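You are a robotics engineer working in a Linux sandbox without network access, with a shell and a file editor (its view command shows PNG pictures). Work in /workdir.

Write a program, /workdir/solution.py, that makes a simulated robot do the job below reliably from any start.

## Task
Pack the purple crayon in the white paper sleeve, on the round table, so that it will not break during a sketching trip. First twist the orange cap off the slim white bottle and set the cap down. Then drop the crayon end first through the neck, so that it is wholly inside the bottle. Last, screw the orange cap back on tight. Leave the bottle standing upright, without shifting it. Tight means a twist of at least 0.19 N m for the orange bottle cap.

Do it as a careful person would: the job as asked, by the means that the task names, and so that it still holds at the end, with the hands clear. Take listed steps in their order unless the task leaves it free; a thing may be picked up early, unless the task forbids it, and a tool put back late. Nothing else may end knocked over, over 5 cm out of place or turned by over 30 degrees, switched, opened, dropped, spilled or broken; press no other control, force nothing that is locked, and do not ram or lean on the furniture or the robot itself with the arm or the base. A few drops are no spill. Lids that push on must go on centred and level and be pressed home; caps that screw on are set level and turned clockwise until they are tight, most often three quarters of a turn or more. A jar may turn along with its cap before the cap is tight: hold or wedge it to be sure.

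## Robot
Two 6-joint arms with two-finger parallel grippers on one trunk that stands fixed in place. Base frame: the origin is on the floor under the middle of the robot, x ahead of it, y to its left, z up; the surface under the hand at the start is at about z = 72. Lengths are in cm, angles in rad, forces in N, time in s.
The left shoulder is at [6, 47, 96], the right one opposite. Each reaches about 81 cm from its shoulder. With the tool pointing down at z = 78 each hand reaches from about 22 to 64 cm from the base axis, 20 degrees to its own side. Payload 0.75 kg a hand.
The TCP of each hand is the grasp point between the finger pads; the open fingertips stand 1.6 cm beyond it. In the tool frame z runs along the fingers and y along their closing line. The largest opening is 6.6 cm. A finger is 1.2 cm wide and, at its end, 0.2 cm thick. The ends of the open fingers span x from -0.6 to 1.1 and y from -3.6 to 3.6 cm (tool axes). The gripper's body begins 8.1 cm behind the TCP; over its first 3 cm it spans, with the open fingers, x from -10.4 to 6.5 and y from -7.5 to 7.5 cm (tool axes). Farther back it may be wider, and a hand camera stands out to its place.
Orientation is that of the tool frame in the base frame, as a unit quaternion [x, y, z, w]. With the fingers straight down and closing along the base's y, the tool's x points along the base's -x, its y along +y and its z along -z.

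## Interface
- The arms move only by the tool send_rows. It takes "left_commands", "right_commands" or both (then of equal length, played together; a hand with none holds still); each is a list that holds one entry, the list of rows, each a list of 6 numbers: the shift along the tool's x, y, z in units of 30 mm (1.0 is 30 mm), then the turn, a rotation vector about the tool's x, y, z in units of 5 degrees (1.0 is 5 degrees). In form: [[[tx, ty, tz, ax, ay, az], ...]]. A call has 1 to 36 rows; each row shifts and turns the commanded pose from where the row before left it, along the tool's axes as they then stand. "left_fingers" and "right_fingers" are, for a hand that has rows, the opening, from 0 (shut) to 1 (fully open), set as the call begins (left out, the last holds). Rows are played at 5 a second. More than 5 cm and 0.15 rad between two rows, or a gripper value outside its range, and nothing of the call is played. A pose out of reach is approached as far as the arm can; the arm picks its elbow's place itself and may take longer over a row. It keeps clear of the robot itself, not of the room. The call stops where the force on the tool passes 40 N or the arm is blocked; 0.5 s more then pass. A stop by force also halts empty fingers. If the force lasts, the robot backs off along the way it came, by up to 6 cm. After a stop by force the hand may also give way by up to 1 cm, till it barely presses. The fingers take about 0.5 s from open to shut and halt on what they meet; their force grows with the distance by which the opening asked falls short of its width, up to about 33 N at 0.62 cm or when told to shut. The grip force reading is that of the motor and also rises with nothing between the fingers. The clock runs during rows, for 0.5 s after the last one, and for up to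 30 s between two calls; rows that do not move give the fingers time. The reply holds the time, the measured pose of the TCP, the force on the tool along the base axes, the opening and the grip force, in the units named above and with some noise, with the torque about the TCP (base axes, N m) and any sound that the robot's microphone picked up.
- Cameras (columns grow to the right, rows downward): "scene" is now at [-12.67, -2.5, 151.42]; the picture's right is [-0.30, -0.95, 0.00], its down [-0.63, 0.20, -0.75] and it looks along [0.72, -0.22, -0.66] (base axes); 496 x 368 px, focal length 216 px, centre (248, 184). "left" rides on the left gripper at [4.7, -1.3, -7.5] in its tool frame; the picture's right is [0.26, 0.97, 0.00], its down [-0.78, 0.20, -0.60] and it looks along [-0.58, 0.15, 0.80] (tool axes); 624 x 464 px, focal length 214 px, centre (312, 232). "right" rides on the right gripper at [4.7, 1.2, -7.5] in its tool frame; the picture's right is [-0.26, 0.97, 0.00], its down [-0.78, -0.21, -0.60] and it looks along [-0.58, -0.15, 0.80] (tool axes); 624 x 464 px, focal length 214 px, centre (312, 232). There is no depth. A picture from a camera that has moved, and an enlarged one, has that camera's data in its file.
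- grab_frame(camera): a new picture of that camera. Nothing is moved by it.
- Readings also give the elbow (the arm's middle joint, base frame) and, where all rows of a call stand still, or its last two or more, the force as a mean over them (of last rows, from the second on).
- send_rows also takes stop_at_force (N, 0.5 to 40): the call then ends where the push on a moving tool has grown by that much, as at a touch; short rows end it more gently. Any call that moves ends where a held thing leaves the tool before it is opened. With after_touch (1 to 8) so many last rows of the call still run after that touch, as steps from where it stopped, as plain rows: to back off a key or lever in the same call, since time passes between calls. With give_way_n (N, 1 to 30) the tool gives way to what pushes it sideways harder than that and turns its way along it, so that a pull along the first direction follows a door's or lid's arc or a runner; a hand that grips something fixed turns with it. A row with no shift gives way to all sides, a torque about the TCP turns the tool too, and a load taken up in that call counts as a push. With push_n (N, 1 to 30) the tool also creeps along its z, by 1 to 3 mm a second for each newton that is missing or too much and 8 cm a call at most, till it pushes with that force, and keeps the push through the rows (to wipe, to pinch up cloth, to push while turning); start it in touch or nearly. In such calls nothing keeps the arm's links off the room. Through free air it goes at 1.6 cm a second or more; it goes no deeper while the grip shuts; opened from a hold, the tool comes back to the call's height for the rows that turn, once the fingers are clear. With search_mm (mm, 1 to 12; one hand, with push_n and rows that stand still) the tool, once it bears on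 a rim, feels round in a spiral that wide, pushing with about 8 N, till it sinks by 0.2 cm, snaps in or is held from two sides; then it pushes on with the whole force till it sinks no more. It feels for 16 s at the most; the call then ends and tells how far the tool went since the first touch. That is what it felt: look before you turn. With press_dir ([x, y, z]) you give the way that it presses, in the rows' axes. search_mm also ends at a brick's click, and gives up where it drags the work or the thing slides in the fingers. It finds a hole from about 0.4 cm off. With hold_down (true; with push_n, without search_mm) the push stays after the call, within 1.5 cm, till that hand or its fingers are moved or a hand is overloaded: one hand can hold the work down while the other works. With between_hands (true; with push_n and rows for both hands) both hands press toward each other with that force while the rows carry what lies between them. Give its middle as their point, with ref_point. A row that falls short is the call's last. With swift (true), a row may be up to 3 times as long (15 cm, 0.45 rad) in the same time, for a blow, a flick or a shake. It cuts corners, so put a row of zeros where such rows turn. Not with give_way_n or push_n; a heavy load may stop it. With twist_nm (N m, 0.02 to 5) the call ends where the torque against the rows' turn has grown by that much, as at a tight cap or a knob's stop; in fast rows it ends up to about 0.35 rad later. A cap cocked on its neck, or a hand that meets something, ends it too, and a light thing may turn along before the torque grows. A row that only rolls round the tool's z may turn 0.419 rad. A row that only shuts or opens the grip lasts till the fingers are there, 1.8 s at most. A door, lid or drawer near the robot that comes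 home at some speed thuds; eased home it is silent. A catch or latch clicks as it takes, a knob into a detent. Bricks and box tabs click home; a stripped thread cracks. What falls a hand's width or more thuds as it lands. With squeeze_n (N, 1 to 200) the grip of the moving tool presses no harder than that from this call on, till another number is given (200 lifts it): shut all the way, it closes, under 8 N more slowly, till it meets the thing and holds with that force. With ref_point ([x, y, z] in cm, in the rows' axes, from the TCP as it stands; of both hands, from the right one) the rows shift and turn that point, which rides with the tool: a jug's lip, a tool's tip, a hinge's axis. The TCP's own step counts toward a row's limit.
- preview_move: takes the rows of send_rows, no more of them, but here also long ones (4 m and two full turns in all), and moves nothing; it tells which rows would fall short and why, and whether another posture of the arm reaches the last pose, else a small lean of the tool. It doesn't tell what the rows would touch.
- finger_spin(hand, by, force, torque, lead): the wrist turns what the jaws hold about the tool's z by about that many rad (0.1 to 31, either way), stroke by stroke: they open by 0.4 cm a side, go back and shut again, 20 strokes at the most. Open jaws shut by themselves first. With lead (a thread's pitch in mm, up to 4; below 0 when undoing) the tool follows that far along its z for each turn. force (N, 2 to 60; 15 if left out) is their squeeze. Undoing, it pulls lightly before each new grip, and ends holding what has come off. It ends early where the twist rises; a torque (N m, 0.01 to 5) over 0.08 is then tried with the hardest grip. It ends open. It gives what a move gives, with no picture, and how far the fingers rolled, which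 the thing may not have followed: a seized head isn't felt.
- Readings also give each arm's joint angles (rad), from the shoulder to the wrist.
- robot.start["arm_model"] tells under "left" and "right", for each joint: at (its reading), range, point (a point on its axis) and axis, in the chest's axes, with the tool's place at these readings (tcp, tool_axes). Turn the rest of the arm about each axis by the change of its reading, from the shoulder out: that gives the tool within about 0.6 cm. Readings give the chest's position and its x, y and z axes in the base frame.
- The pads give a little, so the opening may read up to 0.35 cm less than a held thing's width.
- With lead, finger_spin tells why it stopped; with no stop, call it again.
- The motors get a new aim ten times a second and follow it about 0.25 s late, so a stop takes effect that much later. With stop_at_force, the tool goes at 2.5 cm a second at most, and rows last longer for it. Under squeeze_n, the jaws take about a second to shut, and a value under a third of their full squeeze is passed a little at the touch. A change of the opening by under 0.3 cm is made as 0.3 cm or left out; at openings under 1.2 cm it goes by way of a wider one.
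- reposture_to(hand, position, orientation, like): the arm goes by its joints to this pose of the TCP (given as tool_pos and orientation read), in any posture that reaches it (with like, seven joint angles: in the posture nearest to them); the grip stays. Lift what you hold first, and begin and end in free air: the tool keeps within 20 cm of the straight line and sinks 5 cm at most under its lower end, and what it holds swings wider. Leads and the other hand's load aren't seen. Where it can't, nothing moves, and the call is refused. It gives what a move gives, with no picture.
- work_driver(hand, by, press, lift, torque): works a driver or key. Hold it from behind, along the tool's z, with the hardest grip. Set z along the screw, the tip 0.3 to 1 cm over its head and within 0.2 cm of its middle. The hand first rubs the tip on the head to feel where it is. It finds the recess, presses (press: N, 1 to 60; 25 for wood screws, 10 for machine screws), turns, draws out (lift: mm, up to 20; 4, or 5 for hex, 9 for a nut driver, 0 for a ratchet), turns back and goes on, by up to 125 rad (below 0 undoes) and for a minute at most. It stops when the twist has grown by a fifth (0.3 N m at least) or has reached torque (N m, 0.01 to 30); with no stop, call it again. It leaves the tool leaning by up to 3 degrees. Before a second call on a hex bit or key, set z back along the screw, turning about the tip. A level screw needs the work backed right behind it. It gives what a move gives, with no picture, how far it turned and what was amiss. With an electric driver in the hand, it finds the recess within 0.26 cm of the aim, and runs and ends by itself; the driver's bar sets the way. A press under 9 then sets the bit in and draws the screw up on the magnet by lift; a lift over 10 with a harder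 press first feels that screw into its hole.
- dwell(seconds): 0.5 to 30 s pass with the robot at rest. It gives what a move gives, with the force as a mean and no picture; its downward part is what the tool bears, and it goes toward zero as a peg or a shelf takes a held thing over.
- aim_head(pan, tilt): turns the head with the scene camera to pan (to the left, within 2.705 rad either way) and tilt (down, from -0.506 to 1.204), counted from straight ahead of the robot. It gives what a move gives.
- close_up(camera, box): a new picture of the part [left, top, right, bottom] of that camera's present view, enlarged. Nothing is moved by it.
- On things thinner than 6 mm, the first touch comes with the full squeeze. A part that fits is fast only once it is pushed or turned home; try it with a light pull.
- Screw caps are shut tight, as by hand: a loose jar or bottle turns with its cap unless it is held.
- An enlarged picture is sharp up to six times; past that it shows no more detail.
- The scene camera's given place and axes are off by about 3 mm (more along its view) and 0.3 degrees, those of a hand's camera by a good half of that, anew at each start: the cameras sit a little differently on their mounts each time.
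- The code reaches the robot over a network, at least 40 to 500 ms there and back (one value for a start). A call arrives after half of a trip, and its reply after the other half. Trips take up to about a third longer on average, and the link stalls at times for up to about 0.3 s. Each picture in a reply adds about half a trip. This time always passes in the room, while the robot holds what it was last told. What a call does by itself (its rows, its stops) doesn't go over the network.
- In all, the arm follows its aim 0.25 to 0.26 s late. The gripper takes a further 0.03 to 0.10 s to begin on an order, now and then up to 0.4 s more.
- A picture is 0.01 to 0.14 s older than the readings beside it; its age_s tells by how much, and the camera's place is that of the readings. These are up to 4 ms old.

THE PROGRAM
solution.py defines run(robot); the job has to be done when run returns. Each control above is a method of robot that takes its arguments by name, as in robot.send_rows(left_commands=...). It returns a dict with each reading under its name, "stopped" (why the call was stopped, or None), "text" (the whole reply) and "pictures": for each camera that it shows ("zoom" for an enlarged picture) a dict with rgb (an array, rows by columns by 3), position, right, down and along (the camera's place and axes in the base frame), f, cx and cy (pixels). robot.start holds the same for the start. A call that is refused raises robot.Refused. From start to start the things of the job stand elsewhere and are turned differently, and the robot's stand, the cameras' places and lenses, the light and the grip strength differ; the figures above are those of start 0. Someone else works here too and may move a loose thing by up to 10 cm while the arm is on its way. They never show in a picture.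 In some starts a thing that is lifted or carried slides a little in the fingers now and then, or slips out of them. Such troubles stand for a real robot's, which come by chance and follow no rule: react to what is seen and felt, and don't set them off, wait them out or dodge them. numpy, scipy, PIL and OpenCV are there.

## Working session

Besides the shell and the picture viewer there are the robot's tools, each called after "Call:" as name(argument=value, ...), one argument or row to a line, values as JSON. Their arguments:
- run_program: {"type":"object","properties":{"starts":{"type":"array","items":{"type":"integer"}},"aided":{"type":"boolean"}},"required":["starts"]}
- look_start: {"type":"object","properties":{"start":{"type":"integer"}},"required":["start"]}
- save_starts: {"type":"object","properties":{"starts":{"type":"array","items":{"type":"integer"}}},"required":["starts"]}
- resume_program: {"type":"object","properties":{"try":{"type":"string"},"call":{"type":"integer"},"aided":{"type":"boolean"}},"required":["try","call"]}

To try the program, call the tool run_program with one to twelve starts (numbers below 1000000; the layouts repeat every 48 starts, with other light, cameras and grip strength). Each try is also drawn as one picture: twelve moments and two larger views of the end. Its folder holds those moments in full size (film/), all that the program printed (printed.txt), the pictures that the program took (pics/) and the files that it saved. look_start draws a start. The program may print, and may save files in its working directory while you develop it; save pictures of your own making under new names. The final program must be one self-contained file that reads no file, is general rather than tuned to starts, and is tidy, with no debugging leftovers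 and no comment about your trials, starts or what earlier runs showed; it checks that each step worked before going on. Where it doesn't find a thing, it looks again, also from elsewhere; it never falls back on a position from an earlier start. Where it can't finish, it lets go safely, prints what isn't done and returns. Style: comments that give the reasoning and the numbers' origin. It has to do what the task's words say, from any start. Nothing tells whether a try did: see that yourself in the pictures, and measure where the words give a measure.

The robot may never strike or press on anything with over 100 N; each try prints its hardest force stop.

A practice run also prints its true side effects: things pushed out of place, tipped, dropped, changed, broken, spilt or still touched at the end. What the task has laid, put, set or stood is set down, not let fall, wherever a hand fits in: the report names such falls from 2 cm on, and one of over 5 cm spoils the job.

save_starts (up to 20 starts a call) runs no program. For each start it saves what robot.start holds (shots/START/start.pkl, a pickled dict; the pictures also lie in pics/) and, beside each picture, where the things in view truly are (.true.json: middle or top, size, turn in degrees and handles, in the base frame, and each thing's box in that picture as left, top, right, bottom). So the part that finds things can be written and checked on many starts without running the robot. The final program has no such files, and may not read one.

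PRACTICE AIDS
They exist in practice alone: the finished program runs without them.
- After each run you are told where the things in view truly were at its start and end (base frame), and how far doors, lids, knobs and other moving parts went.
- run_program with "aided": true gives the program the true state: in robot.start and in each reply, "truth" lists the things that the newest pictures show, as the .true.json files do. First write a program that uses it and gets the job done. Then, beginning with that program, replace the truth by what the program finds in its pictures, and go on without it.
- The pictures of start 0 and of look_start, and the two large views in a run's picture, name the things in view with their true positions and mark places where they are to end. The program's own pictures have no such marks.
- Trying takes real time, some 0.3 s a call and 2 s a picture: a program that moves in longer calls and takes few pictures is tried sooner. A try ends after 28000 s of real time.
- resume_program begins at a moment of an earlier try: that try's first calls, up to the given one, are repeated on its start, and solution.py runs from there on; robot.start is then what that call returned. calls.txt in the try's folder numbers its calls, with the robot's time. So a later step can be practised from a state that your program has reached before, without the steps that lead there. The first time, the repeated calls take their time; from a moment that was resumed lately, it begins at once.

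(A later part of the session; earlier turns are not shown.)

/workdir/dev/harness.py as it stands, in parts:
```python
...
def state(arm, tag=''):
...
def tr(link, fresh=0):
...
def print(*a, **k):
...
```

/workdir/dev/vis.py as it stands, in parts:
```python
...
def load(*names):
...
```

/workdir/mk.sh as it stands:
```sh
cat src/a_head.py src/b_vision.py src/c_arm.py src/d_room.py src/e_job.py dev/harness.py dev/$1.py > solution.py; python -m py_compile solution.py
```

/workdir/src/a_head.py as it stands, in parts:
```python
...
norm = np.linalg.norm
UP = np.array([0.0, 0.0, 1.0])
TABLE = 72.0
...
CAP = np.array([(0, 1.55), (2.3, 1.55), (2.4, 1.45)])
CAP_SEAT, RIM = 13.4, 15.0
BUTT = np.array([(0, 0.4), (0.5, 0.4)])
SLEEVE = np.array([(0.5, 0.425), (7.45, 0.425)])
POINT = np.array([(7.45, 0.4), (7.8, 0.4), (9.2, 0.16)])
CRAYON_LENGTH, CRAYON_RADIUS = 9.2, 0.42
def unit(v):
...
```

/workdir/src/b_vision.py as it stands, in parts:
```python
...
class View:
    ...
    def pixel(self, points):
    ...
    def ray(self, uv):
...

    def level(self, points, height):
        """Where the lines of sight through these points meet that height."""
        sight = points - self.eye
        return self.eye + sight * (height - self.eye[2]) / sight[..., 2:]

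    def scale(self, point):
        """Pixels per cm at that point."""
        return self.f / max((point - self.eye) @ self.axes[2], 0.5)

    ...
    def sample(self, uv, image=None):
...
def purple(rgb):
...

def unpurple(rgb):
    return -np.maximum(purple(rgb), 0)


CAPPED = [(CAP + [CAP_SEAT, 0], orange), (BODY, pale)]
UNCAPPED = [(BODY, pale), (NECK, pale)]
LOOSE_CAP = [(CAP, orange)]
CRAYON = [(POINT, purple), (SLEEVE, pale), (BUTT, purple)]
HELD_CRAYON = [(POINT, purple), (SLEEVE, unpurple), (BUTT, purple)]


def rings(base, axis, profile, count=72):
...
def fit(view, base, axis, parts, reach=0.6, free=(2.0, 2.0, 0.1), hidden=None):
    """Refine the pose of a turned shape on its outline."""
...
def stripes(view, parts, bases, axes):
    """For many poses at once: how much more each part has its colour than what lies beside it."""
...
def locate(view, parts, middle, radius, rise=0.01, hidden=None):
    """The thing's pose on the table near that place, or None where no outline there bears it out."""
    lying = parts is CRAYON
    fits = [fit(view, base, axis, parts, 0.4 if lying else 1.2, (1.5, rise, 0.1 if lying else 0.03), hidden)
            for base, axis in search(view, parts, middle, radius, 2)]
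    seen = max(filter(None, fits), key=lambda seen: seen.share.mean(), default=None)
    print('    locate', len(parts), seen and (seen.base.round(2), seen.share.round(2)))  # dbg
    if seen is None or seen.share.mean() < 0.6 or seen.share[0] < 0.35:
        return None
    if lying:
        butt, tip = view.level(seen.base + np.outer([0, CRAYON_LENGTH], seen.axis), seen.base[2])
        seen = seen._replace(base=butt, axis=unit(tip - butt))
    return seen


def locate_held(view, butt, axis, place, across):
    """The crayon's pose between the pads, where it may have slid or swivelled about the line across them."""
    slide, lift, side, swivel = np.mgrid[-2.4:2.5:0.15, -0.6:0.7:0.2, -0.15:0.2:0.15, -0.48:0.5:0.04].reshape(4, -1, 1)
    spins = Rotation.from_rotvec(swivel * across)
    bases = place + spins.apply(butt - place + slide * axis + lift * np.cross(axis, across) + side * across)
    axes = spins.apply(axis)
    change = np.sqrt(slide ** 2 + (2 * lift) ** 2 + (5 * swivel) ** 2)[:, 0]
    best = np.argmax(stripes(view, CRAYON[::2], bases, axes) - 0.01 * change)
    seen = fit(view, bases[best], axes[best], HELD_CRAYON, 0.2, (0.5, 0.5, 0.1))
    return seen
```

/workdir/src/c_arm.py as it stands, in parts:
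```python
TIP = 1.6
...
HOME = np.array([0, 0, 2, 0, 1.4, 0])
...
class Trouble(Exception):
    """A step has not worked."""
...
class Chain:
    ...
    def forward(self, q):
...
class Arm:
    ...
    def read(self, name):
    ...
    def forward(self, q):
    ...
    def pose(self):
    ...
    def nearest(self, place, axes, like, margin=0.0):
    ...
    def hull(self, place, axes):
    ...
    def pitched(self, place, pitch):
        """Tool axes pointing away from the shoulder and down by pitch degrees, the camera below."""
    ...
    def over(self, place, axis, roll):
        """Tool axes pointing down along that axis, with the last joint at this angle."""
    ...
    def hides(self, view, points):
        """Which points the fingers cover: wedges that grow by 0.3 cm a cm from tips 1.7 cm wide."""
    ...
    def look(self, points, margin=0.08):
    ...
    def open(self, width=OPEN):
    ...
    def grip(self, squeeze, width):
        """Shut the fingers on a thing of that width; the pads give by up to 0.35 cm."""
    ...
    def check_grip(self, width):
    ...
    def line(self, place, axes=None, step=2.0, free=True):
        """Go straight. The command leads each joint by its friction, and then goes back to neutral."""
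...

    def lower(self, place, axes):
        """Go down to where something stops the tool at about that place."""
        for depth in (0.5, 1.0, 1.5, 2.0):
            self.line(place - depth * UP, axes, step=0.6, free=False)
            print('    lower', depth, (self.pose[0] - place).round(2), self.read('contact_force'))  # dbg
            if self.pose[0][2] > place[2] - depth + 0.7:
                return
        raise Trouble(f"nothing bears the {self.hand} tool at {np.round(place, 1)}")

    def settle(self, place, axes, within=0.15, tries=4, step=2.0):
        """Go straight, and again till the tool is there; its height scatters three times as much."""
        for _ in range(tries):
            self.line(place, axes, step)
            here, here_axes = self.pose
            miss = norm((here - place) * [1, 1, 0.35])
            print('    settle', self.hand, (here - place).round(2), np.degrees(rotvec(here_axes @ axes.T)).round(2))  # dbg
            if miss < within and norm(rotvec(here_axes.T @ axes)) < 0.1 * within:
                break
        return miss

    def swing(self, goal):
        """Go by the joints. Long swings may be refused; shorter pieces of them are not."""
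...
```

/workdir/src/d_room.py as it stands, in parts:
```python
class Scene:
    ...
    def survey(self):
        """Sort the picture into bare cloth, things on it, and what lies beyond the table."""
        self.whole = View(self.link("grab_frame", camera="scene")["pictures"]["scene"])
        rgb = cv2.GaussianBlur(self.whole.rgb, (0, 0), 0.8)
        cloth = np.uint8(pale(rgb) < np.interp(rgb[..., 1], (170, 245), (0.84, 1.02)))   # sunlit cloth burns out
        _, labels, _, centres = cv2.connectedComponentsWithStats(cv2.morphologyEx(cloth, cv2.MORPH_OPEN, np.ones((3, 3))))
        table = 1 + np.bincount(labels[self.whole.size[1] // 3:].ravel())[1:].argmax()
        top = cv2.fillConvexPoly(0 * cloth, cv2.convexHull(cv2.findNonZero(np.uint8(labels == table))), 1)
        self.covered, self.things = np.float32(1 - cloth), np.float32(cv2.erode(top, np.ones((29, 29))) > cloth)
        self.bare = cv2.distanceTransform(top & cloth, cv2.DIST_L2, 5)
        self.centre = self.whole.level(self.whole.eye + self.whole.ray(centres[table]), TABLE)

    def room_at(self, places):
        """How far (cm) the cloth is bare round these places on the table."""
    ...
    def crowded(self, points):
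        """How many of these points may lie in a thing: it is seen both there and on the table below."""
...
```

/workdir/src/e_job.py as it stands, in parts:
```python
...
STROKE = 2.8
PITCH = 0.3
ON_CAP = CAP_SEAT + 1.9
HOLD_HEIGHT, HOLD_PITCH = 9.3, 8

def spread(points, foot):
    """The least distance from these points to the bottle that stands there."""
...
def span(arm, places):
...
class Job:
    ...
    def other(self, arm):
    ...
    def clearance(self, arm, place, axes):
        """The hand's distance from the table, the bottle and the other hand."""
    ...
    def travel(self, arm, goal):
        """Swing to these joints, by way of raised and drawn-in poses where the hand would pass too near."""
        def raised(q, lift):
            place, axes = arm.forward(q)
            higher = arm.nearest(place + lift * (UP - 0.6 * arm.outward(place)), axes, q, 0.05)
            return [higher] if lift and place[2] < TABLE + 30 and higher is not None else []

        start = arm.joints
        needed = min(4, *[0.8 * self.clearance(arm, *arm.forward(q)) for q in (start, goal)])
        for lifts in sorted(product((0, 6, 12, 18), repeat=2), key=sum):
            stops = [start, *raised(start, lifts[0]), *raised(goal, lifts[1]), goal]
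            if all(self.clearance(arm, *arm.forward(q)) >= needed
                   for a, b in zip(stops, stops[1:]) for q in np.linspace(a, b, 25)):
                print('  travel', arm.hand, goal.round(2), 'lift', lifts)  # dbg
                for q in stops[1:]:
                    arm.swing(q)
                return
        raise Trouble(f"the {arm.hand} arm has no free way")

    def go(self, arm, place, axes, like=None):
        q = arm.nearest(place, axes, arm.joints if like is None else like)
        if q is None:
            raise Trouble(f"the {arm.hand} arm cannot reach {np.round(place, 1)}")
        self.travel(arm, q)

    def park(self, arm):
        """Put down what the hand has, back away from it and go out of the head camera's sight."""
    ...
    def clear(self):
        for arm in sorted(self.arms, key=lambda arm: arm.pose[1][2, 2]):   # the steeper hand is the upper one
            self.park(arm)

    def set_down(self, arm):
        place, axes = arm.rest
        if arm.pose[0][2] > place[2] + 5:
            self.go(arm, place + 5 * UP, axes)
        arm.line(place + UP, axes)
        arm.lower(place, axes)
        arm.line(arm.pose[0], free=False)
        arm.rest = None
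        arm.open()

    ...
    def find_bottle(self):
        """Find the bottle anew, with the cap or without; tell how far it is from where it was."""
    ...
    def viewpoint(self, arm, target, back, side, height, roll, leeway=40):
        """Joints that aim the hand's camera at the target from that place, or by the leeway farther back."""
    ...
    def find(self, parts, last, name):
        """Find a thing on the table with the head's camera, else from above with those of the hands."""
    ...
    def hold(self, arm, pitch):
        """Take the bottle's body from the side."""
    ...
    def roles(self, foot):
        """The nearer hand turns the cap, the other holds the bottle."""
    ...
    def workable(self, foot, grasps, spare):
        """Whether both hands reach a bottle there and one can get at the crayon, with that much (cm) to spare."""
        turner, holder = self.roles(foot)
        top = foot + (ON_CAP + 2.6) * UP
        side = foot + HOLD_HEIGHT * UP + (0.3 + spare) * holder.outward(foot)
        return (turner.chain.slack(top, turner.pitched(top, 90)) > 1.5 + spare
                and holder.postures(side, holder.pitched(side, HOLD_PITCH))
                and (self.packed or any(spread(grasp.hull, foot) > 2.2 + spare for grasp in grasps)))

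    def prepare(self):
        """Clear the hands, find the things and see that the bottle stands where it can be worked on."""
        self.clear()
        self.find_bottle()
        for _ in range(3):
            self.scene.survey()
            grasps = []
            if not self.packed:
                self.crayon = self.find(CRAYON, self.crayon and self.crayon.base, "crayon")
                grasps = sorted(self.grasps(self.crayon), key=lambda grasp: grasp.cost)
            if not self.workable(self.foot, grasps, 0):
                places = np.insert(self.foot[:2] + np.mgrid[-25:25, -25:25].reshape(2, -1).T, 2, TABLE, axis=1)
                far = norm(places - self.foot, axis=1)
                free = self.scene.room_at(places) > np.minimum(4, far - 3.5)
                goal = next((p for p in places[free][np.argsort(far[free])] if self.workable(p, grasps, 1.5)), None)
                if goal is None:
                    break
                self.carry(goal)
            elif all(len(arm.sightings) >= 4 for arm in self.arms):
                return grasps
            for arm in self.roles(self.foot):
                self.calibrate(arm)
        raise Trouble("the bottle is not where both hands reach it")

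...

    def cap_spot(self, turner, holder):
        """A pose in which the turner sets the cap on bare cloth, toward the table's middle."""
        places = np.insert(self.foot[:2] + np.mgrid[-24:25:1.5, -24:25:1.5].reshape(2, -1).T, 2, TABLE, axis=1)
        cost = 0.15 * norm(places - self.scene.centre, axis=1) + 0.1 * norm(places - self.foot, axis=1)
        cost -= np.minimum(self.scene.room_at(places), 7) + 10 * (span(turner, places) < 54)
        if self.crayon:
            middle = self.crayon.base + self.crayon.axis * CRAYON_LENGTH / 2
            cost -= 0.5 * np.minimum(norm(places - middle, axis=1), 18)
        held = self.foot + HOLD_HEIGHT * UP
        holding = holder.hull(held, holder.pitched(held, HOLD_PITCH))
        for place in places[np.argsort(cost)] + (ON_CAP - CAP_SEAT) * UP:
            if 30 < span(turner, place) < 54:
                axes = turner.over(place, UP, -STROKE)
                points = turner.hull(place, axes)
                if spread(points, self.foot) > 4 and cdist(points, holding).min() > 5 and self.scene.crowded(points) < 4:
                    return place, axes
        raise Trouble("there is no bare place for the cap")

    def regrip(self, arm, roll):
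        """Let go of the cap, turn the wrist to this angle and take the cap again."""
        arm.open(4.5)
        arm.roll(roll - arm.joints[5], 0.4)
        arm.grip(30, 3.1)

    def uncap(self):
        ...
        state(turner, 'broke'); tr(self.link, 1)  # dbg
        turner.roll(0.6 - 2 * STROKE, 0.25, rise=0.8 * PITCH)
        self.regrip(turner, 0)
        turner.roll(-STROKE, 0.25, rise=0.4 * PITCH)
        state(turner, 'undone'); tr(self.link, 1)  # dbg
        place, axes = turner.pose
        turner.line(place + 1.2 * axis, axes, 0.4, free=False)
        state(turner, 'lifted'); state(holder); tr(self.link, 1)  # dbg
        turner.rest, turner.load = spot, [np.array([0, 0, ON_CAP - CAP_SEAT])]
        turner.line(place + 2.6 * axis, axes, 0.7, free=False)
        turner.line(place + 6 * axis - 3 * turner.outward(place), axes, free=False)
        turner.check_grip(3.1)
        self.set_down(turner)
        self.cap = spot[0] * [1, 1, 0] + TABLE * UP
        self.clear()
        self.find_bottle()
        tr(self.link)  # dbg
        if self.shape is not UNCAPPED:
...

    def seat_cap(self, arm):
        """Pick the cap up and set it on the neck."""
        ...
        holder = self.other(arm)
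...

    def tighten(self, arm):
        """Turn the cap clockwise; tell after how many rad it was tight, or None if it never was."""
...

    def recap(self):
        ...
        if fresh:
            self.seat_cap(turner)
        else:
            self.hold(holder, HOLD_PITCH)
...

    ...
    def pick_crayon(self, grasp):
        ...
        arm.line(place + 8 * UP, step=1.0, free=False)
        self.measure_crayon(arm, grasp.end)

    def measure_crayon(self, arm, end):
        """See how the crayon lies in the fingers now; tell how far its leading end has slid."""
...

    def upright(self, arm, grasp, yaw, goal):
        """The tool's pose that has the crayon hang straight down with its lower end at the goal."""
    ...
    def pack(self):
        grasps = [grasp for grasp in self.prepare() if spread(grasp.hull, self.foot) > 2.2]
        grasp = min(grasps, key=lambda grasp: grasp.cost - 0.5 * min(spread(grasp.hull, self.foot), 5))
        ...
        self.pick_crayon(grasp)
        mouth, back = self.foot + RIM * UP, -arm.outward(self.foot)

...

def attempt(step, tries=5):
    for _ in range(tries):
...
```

View /workdir/m.png

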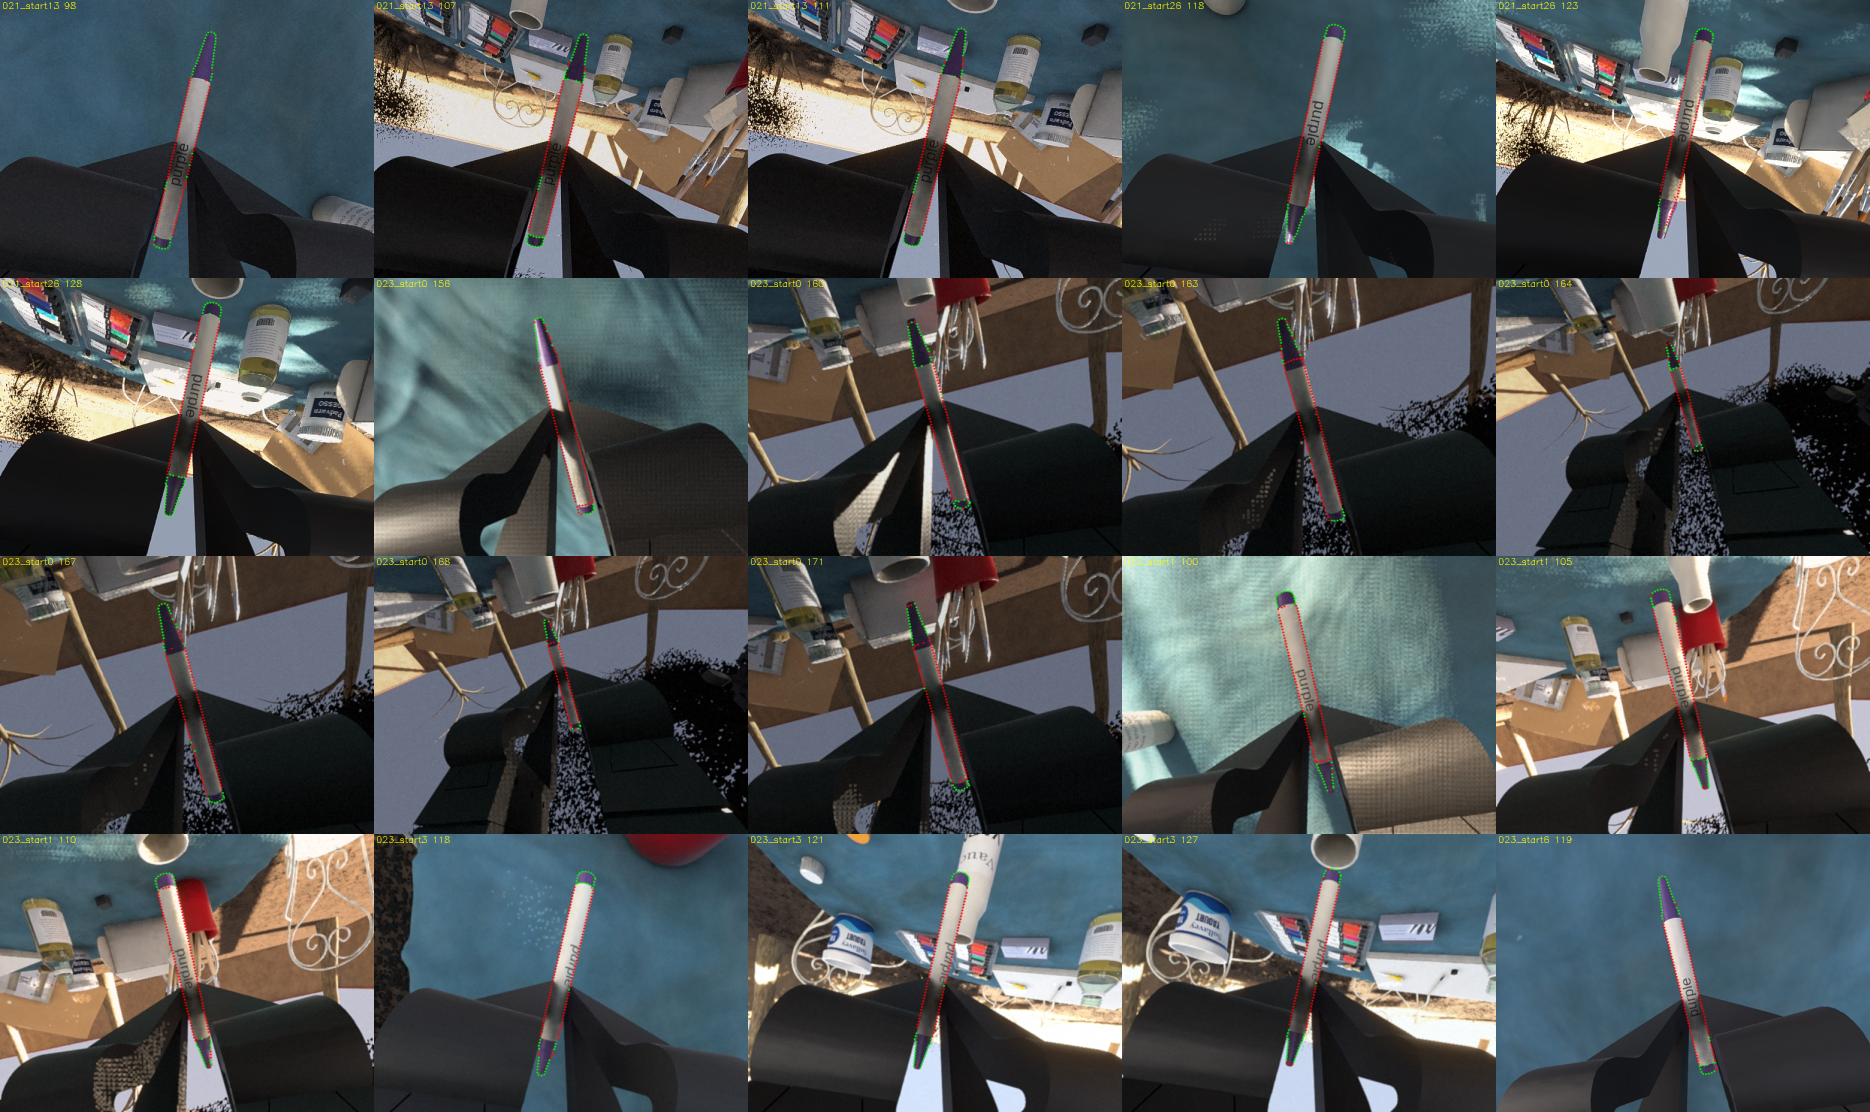

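```bash
cd /workdir && python - <<'E'
def edit(p):
    global s,path
    path=p; s=open(p).read()
def save(): open(path,'w').write(s)
def rep(a,b):
    global s
    assert s.count(a)==1,(s.count(a),a)
    s=s.replace(a,b)
def between(a,b,new):
    global s
    i=s.index(a); j=s.index(b,i) if b else len(s); s=s[:i]+new+s[j:]
edit('src/b_vision.py')
rep("\n\ndef unpurple(rgb):\n    return -np.maximum(purple(rgb), 0)\n","")
rep("HELD_CRAYON = [(POINT, purple), (SLEEVE, unpurple), (BUTT, purple)]\n","")
between("    def level(self","    def scale",'''    def meet(self, points, place, normal=UP):
        """Where the lines of sight through these points meet the plane through that place."""
        sight = points - self.eye
        return self.eye + sight * ((place - self.eye) @ normal / (sight @ normal))[..., None]

''')
rep("view.level(seen.base + np.outer([0, CRAYON_LENGTH], seen.axis), seen.base[2])","view.meet(seen.base + np.outer([0, CRAYON_LENGTH], seen.axis), seen.base)")
between("def locate_held",None,'''def locate_held(view, ends, place, across, hidden):
    """The crayon's ends, seen from the side; it may have slid or swivelled in the plane between the pads."""
    axis = unit(ends[1] - ends[0])
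    slide, lift, swivel = np.mgrid[-3:3.1:0.15, -1.2:1.3:0.12, -0.6:0.61:0.03].reshape(3, -1, 1)
    spins = Rotation.from_rotvec(swivel * across)
    bases = place + spins.apply(ends[0] - place + slide * axis + lift * np.cross(axis, across))
    axes = spins.apply(axis)
    change = norm(np.hstack([slide, 2 * lift, 5 * swivel]), axis=1)
    best = np.argmax(stripes(view, CRAYON, bases, axes) - 0.01 * change)
    seen = fit(view, bases[best], axes[best], CRAYON, 0.25, (0.3, 0.3, 0.05), hidden)
    print('    held', np.hstack([slide, lift, swivel])[best].round(2), seen and seen.share.round(2))  # dbg
    if seen is None or seen.share[::2].max() < 0.5 or seen.share.sum() < 1.0:
        return None
    return view.meet(seen.base + np.outer([0, CRAYON_LENGTH], seen.axis), place, across)


def crayon_inside(view, foot):
    """Whether a look down the neck shows the crayon's upper end: a faint circle in the dark."""
    top = foot + (CRAYON_LENGTH - 0.5) * UP
    shade = cv2.GaussianBlur(np.log(view.rgb.mean(2) + 8), (0, 0), 1.5)
    slope = np.dstack(np.gradient(shade)[::-1])
    grid = np.mgrid[-1.2:1.2:0.025, -1.2:1.2:0.025, 0:1].reshape(3, -1).T
    middles = view.pixel(top + grid[norm(grid, axis=1) < 1.2])
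    phi = np.arange(48) * np.pi / 24
    outward = np.column_stack([np.cos(phi), np.sin(phi)])
    scores = []
    for radius in np.arange(0.36, 0.44, 0.02) * view.scale(top):
        edge = view.sample(middles[:, None] + radius * outward, slope)
        across, along = np.sum(edge * outward, -1), np.sum(edge * outward[:, ::-1] * [-1, 1], -1)
        scores.append(np.mean((np.abs(across) > 3 * np.abs(along)) & (np.abs(across) > 0.015), 1).max())
    print('    inside', np.round(scores, 2))  # dbg
    return max(scores) > 0.6
''')
save()
edit('src/d_room.py')
rep("self.whole.level(self.whole.eye + self.whole.ray(centres[table]), TABLE)","self.whole.meet(self.whole.eye + self.whole.ray(centres[table]), TABLE * UP)")
save()
edit('src/c_arm.py')
between("    def lower(self","    def settle",'''    def sink(self, place, axes):
        """Go down toward that pose, and tell whether something bears the tool before it is there."""
        self.line(place, axes, step=0.4, free=False)
        print('    sink', (self.pose[0] - place).round(2), self.read('contact_force'))  # dbg
        return self.pose[0][2] - place[2] + self.read("contact_force")[2] / 40 > 0.7

    def lower(self, place, axes):
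        """Go down to where something stops the tool at about that place."""
        if not any(self.sink(place - depth * UP, axes) for depth in (0.4, 0.8, 1.2, 1.6, 2.0)):
            raise Trouble(f"nothing bears the {self.hand} tool at {np.round(place, 1)}")

''')
save()
edit('src/e_job.py')
between("        start = arm.joints\n        needed","    def go(self",'''        def room(stops):
            return min(self.clearance(arm, *arm.forward(q)) for a, b in zip(stops, stops[1:]) for q in np.linspace(a, b, 25))

        start = arm.joints
        ways = [[start, *raised(start, first), *raised(goal, last), goal]
                for first, last in sorted(product((0, 6, 12, 18), repeat=2), key=sum)]
        needed = min(4, *[0.8 * self.clearance(arm, *arm.forward(q)) for q in (start, goal)])
        stops = next((way for way in ways if room(way) >= needed), None) or max(ways, key=room)
        if room(stops) < min(needed, 1.5):
            raise Trouble(f"the {arm.hand} arm has no free way")
        print('  travel', arm.hand, goal.round(2), 'stops', len(stops), round(room(stops), 1))  # dbg
        for q in stops[1:]:
            arm.swing(q)

''')
between("        for arm in sorted(self.arms, key=lambda arm: arm.pose[1][2, 2])","    def set_down",'''        upper, lower = sorted(self.arms, key=lambda arm: arm.pose[1][2, 2])   # the steeper hand is the upper one
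        try:
            self.park(upper)
        finally:
            self.park(lower)

''')
rep('''                and (self.packed or any(''','''                and (self.cap is None or norm(foot - self.cap) > 8 + 4 * spare
                     and spread(np.linspace(self.foot, foot, 20), self.cap) > min(3, spread(self.foot[None], self.cap) - 0.1))
                and (self.packed or any(''')
rep('''            grasps = []
''','''            self.cap = self.find(LOOSE_CAP, self.cap, "cap").base if self.shape is UNCAPPED else None
            grasps = []
''')
# cap
between("    def cap_spot(self","    def regrip",'''    def beside(self, points, holder=None):
        """How far these points are from the bottle, and from that hand once it holds the bottle."""
        if holder is None:
            return spread(points, self.foot)
        held = self.foot + HOLD_HEIGHT * UP
        return min(spread(points, self.foot), cdist(points, holder.hull(held, holder.pitched(held, HOLD_PITCH))).min() - 1)

    def cap_spot(self, turner, holder):
        """A pose in which the turner sets the cap on bare cloth, toward the table's middle."""
        places = np.insert(self.foot[:2] + np.mgrid[-24:25:1.5, -24:25:1.5].reshape(2, -1).T, 2, TABLE, axis=1)
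        cost = 0.15 * norm(places - self.scene.centre, axis=1) + 0.1 * norm(places - self.foot, axis=1)
        cost -= np.minimum(self.scene.room_at(places), 7) + 10 * (span(turner, places) < 54)
        if not self.packed:
            middle = self.crayon.base + self.crayon.axis * CRAYON_LENGTH / 2
            cost -= 0.5 * np.minimum(norm(places - middle, axis=1), 18)
        for place in places[np.argsort(cost)] + CAP_GRIP * UP:
            if 30 < span(turner, place) < 54 and norm(place - self.foot) > 12:
                axes = turner.over(place, UP, -STROKE)
                points = turner.hull(place, axes)
                if self.beside(points, holder) > 5 and self.scene.crowded(points) < 4:
                    return place, axes
        raise Trouble("there is no bare place for the cap")

''')
between("    def seat_cap(self","    def tighten",'''    def pick_cap(self, arm, roll):
        base = self.cap
        self.go(arm, base + 8 * UP, arm.over(base + 8 * UP, UP, roll), HOME)
        for height in (3.0, CAP_GRIP):
            seen = locate(arm.look([base], 0.35), LOOSE_CAP, base, 3, 0.4, arm.hides)
            if not seen or norm(seen.base - self.cap) > 2:
                raise Trouble("the cap is not where it was")
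            base = seen.base
            arm.settle(base + height * UP, arm.over(base + height * UP, UP, roll), 0.15 if height < 3 else 0.4)
        arm.grip(30, 3.1)
        state(arm, 'cap picked'); tr(self.link, 1)  # dbg
        arm.rest = place, axes = arm.pose
        arm.load = [axes.T @ (base - place)]
        arm.line(place + 6 * UP, free=False)

    def fetch_cap(self, turner, holder):
        """Hold the bottle and pick up the cap; where it has come to lie badly for that, move it first."""
        def room(arm, roll, holder=None):
            place = self.cap + CAP_GRIP * UP
            try:
                points = np.vstack([arm.hull(p, arm.over(p, UP, roll)) for p in (place, place + 6 * UP)])
            except Trouble:
                return -np.inf
            return min(self.beside(points, holder), 5) - self.scene.crowded(points) / 8

        if room(turner, -STROKE, holder) < 2.5:
            spot = self.cap_spot(turner, holder)
            roll = max(np.linspace(-STROKE, STROKE, 15), key=lambda roll: room(turner, roll))
            self.pick_cap(turner, roll)
            turner.rest, self.cap = spot, spot[0] - CAP_GRIP * UP
            self.park(turner)
        self.hold(holder, HOLD_PITCH)
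        self.pick_cap(turner, -STROKE)

    def seat_cap(self, arm):
        """Set the held cap over the neck, with the hand's camera on both."""
        place = self.foot + (RIM + 3.5 + CAP_GRIP) * UP - 2 * arm.outward(self.foot)
        self.go(arm, place, arm.over(place, UP, -STROKE))
        base, axis, misses = self.foot, UP, 0

        def hidden(view, points):
            sight = points[:, None] + np.linspace(0, 1, 120)[:, None] * (view.eye - points)[:, None] - cap.base
            height = sight @ cap.axis
            inside = (np.abs(height - 1.2) < 1.3) & (np.sum(sight ** 2, -1) - height ** 2 < 1.65 ** 2)
            return inside.any(1) | arm.hides(view, points)

        for _ in range(12):
            arm.check_grip(3.1)
            place, axes = arm.pose
            rim = place + axes @ arm.load[0]
            view = arm.look(np.vstack([rings(base, axis, [(0, 1.5)], 8), rings(rim, UP, CAP, 8)]))
            cap = fit(view, rim, -axes[:, 2], LOOSE_CAP, 0.6, (0.3, 0.3, 0.02 + 0.02 * misses), arm.hides)
            body = cap and fit(view, base, axis, UNCAPPED, 0.6, (0.5, 0.2, 0.03), hidden)
            if not body or cap.share[0] < 0.4 or body.share[0] < 0.4:
                raise Trouble("the camera does not show cap and bottle")
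            arm.load, (base, axis) = [axes.T @ (cap.base - place)], body[:2]
            height = (cap.base - base) @ axis
            # after a miss, try a little nearer to the shoulder or farther off, where the camera judges worst
            aim = base + (0, 0, -0.15, 0.15)[misses] * arm.outward(base)
            off = cap.base - aim - height * axis
            print('  seat', misses, arm.load[0].round(2), np.degrees((axes.T @ cap.axis)[:2]).round(1), 'off', off.round(2), round(height, 2), base.round(2), np.degrees(axis[:2]).round(1), cap.share.round(2), body.share.round(2)); tr(self.link)  # dbg
            axes = arm.over(base + (RIM + CAP_GRIP) * axis, axis, -STROKE)
            start = aim - axes @ arm.load[0]
            if norm(off) > 0.15 or height > RIM + 1.2:
                arm.settle(start + (RIM + 0.6) * axis, axes, 0.12, 2, 1.0)
                continue
            for height in (RIM - 0.3, RIM - 0.8, CAP_SEAT + 0.2, CAP_SEAT - 0.3):
                if arm.sink(start + height * axis, axes):
                    break
            sunk = (arm.pose[0] - start) @ axis
            state(arm, 'seated %.2f' % sunk); tr(self.link, 1)  # dbg
            if sunk < RIM - 0.9:
                arm.rest, arm.load = None, []
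                return
            arm.line(start + (RIM + 0.6) * axis, axes, 0.7, free=False)
            misses += 1
            if misses == 4:
                break
        raise Trouble("the cap does not go over the neck")

''')
rep("            self.seat_cap(turner)\n","            self.fetch_cap(turner, holder)\n            self.seat_cap(turner)\n")
rep("ON_CAP = CAP_SEAT + 1.9\n","CAP_GRIP = 1.9\nON_CAP = CAP_SEAT + CAP_GRIP\n")
rep("[np.array([0, 0, ON_CAP - CAP_SEAT])]","[np.array([0, 0, CAP_GRIP])]")
rep("self.cap = spot[0] * [1, 1, 0] + TABLE * UP","self.cap = spot[0] - CAP_GRIP * UP")
# crayon
between("        self.measure_crayon(arm, grasp.end)\n\n    def measure","    def upright",'''
    def watch(self, watcher, arm):
        """Let the other hand see from the side how the crayon hangs over the bottle; gives its ends."""
        arm.check_grip(2 * CRAYON_RADIUS)
        place, axes = arm.pose
        ends, mouth = place + arm.load @ axes.T, self.foot + RIM * UP
        view = watcher.look([*ends, mouth - 6 * UP], 0.1)
        bottle = fit(view, self.foot, UP, UNCAPPED, 0.8, (0.3, 0.3, 0.015), watcher.hides)
        shift = bottle and mouth - bottle.base - RIM * bottle.axis
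        print('  watch', bottle and (shift.round(2), bottle.share.round(2)))  # dbg
        if not bottle or bottle.share.mean() < 0.4 or norm(shift) > 1.2:
            raise Trouble("the bottle is not where it was")
        view.eye = view.eye + shift   # the crayon is measured from the mouth
        ends = locate_held(view, ends, place, axes[:, 1], lambda view, points:
                           arm.hides(view, points) | watcher.hides(view, points) | (points[:, 2] < mouth[2] + 0.3))
        if ends is None:
            raise Trouble("the crayon is not to be seen in the fingers")
        print('  in hand', np.round(arm.load, 2).tolist(), '->', ((ends - place) @ axes).round(2).tolist(), 'mid', (ends.mean(0) - mouth).round(2)); tr(self.link)  # dbg
        arm.load = list((ends - place) @ axes)
        return ends

''')
between("        mouth, back = self.foot + RIM","def attempt",'''        mouth, watcher = self.foot + RIM * UP, self.other(arm)

        def steers(yaw):
            poses = [self.upright(arm, grasp, yaw, mouth + height * UP) for height in (4, -3)]
            joints = [arm.nearest(*pose, 0 * HOME, 0.1) for pose in poses]
            return min(-1 if q is None else min(abs(q[4]), 0.35, q[2] - 0.3) for q in joints)

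        yaw = max((0, 15, -15, 25, -25), key=steers)
        self.go(arm, *self.upright(arm, grasp, yaw, mouth + 4 * UP), 0 * HOME)
        places = (self.viewpoint(watcher, mouth + 3 * UP, back, 0, height, 0)
                  for back, height in ((20, 14), (16, 18), (12, 22), (8, 26)))
        q = next((q for q in places if q is not None), None)
        if q is None:
            raise Trouble(f"the {watcher.hand} camera has no place to look from")
        self.travel(watcher, q)
        self.watch(watcher, arm)
        for _ in range(5):
            arm.settle(*self.upright(arm, grasp, yaw, mouth + 1.3 * UP))
            upper, lower = self.watch(watcher, arm)[::grasp.end]
            if norm((lower - mouth)[:2]) > 0.3:
                continue
            self.touched = True
            depth = min(3, (lower - arm.pose[0]) @ unit(lower - upper) - TIP - 1.2)
            arm.line(*self.upright(arm, grasp, yaw, mouth - depth * UP), 0.7)
            upper, lower = self.watch(watcher, arm)[::grasp.end]
            if lower[2] < mouth[2] - 0.8 and norm((lower - mouth)[:2]) < 1:
                break
            arm.line(arm.pose[0] + (depth + 2) * UP, step=0.7, free=False)
        else:
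            raise Trouble("the crayon does not go into the neck")
        arm.rest = None
        arm.open(3)
        self.packed = True
        self.clear()
        self.find_bottle()
        if not self.look_in() and self.scene.find(CRAYON):
            self.packed = False
            raise Trouble("the crayon has fallen beside the bottle")

    def look_in(self):
        """Look straight down the neck; with the camera on the far side, the arm need not stretch."""
        arm, mouth = self.roles(self.foot)[0], self.foot + RIM * UP
        for roll in (2.6, -2.6, 1.5):
            q = self.viewpoint(arm, mouth, 0, 0, 16, roll, 1)
            if q is not None:
                self.travel(arm, q)
                arm.settle(*arm.forward(q), 0.3, 2)
                view = arm.look([mouth], 0.05)
                self.park(arm)
                return crayon_inside(view, self.foot)
        return False


''')
rep("        grasps = [grasp for grasp in self.prepare() if","        self.prepare(); self.look_in()  # dbg\n        grasps = [grasp for grasp in self.prepare() if")
save()
E
sh mk.sh full
```

```text
(no output)
```

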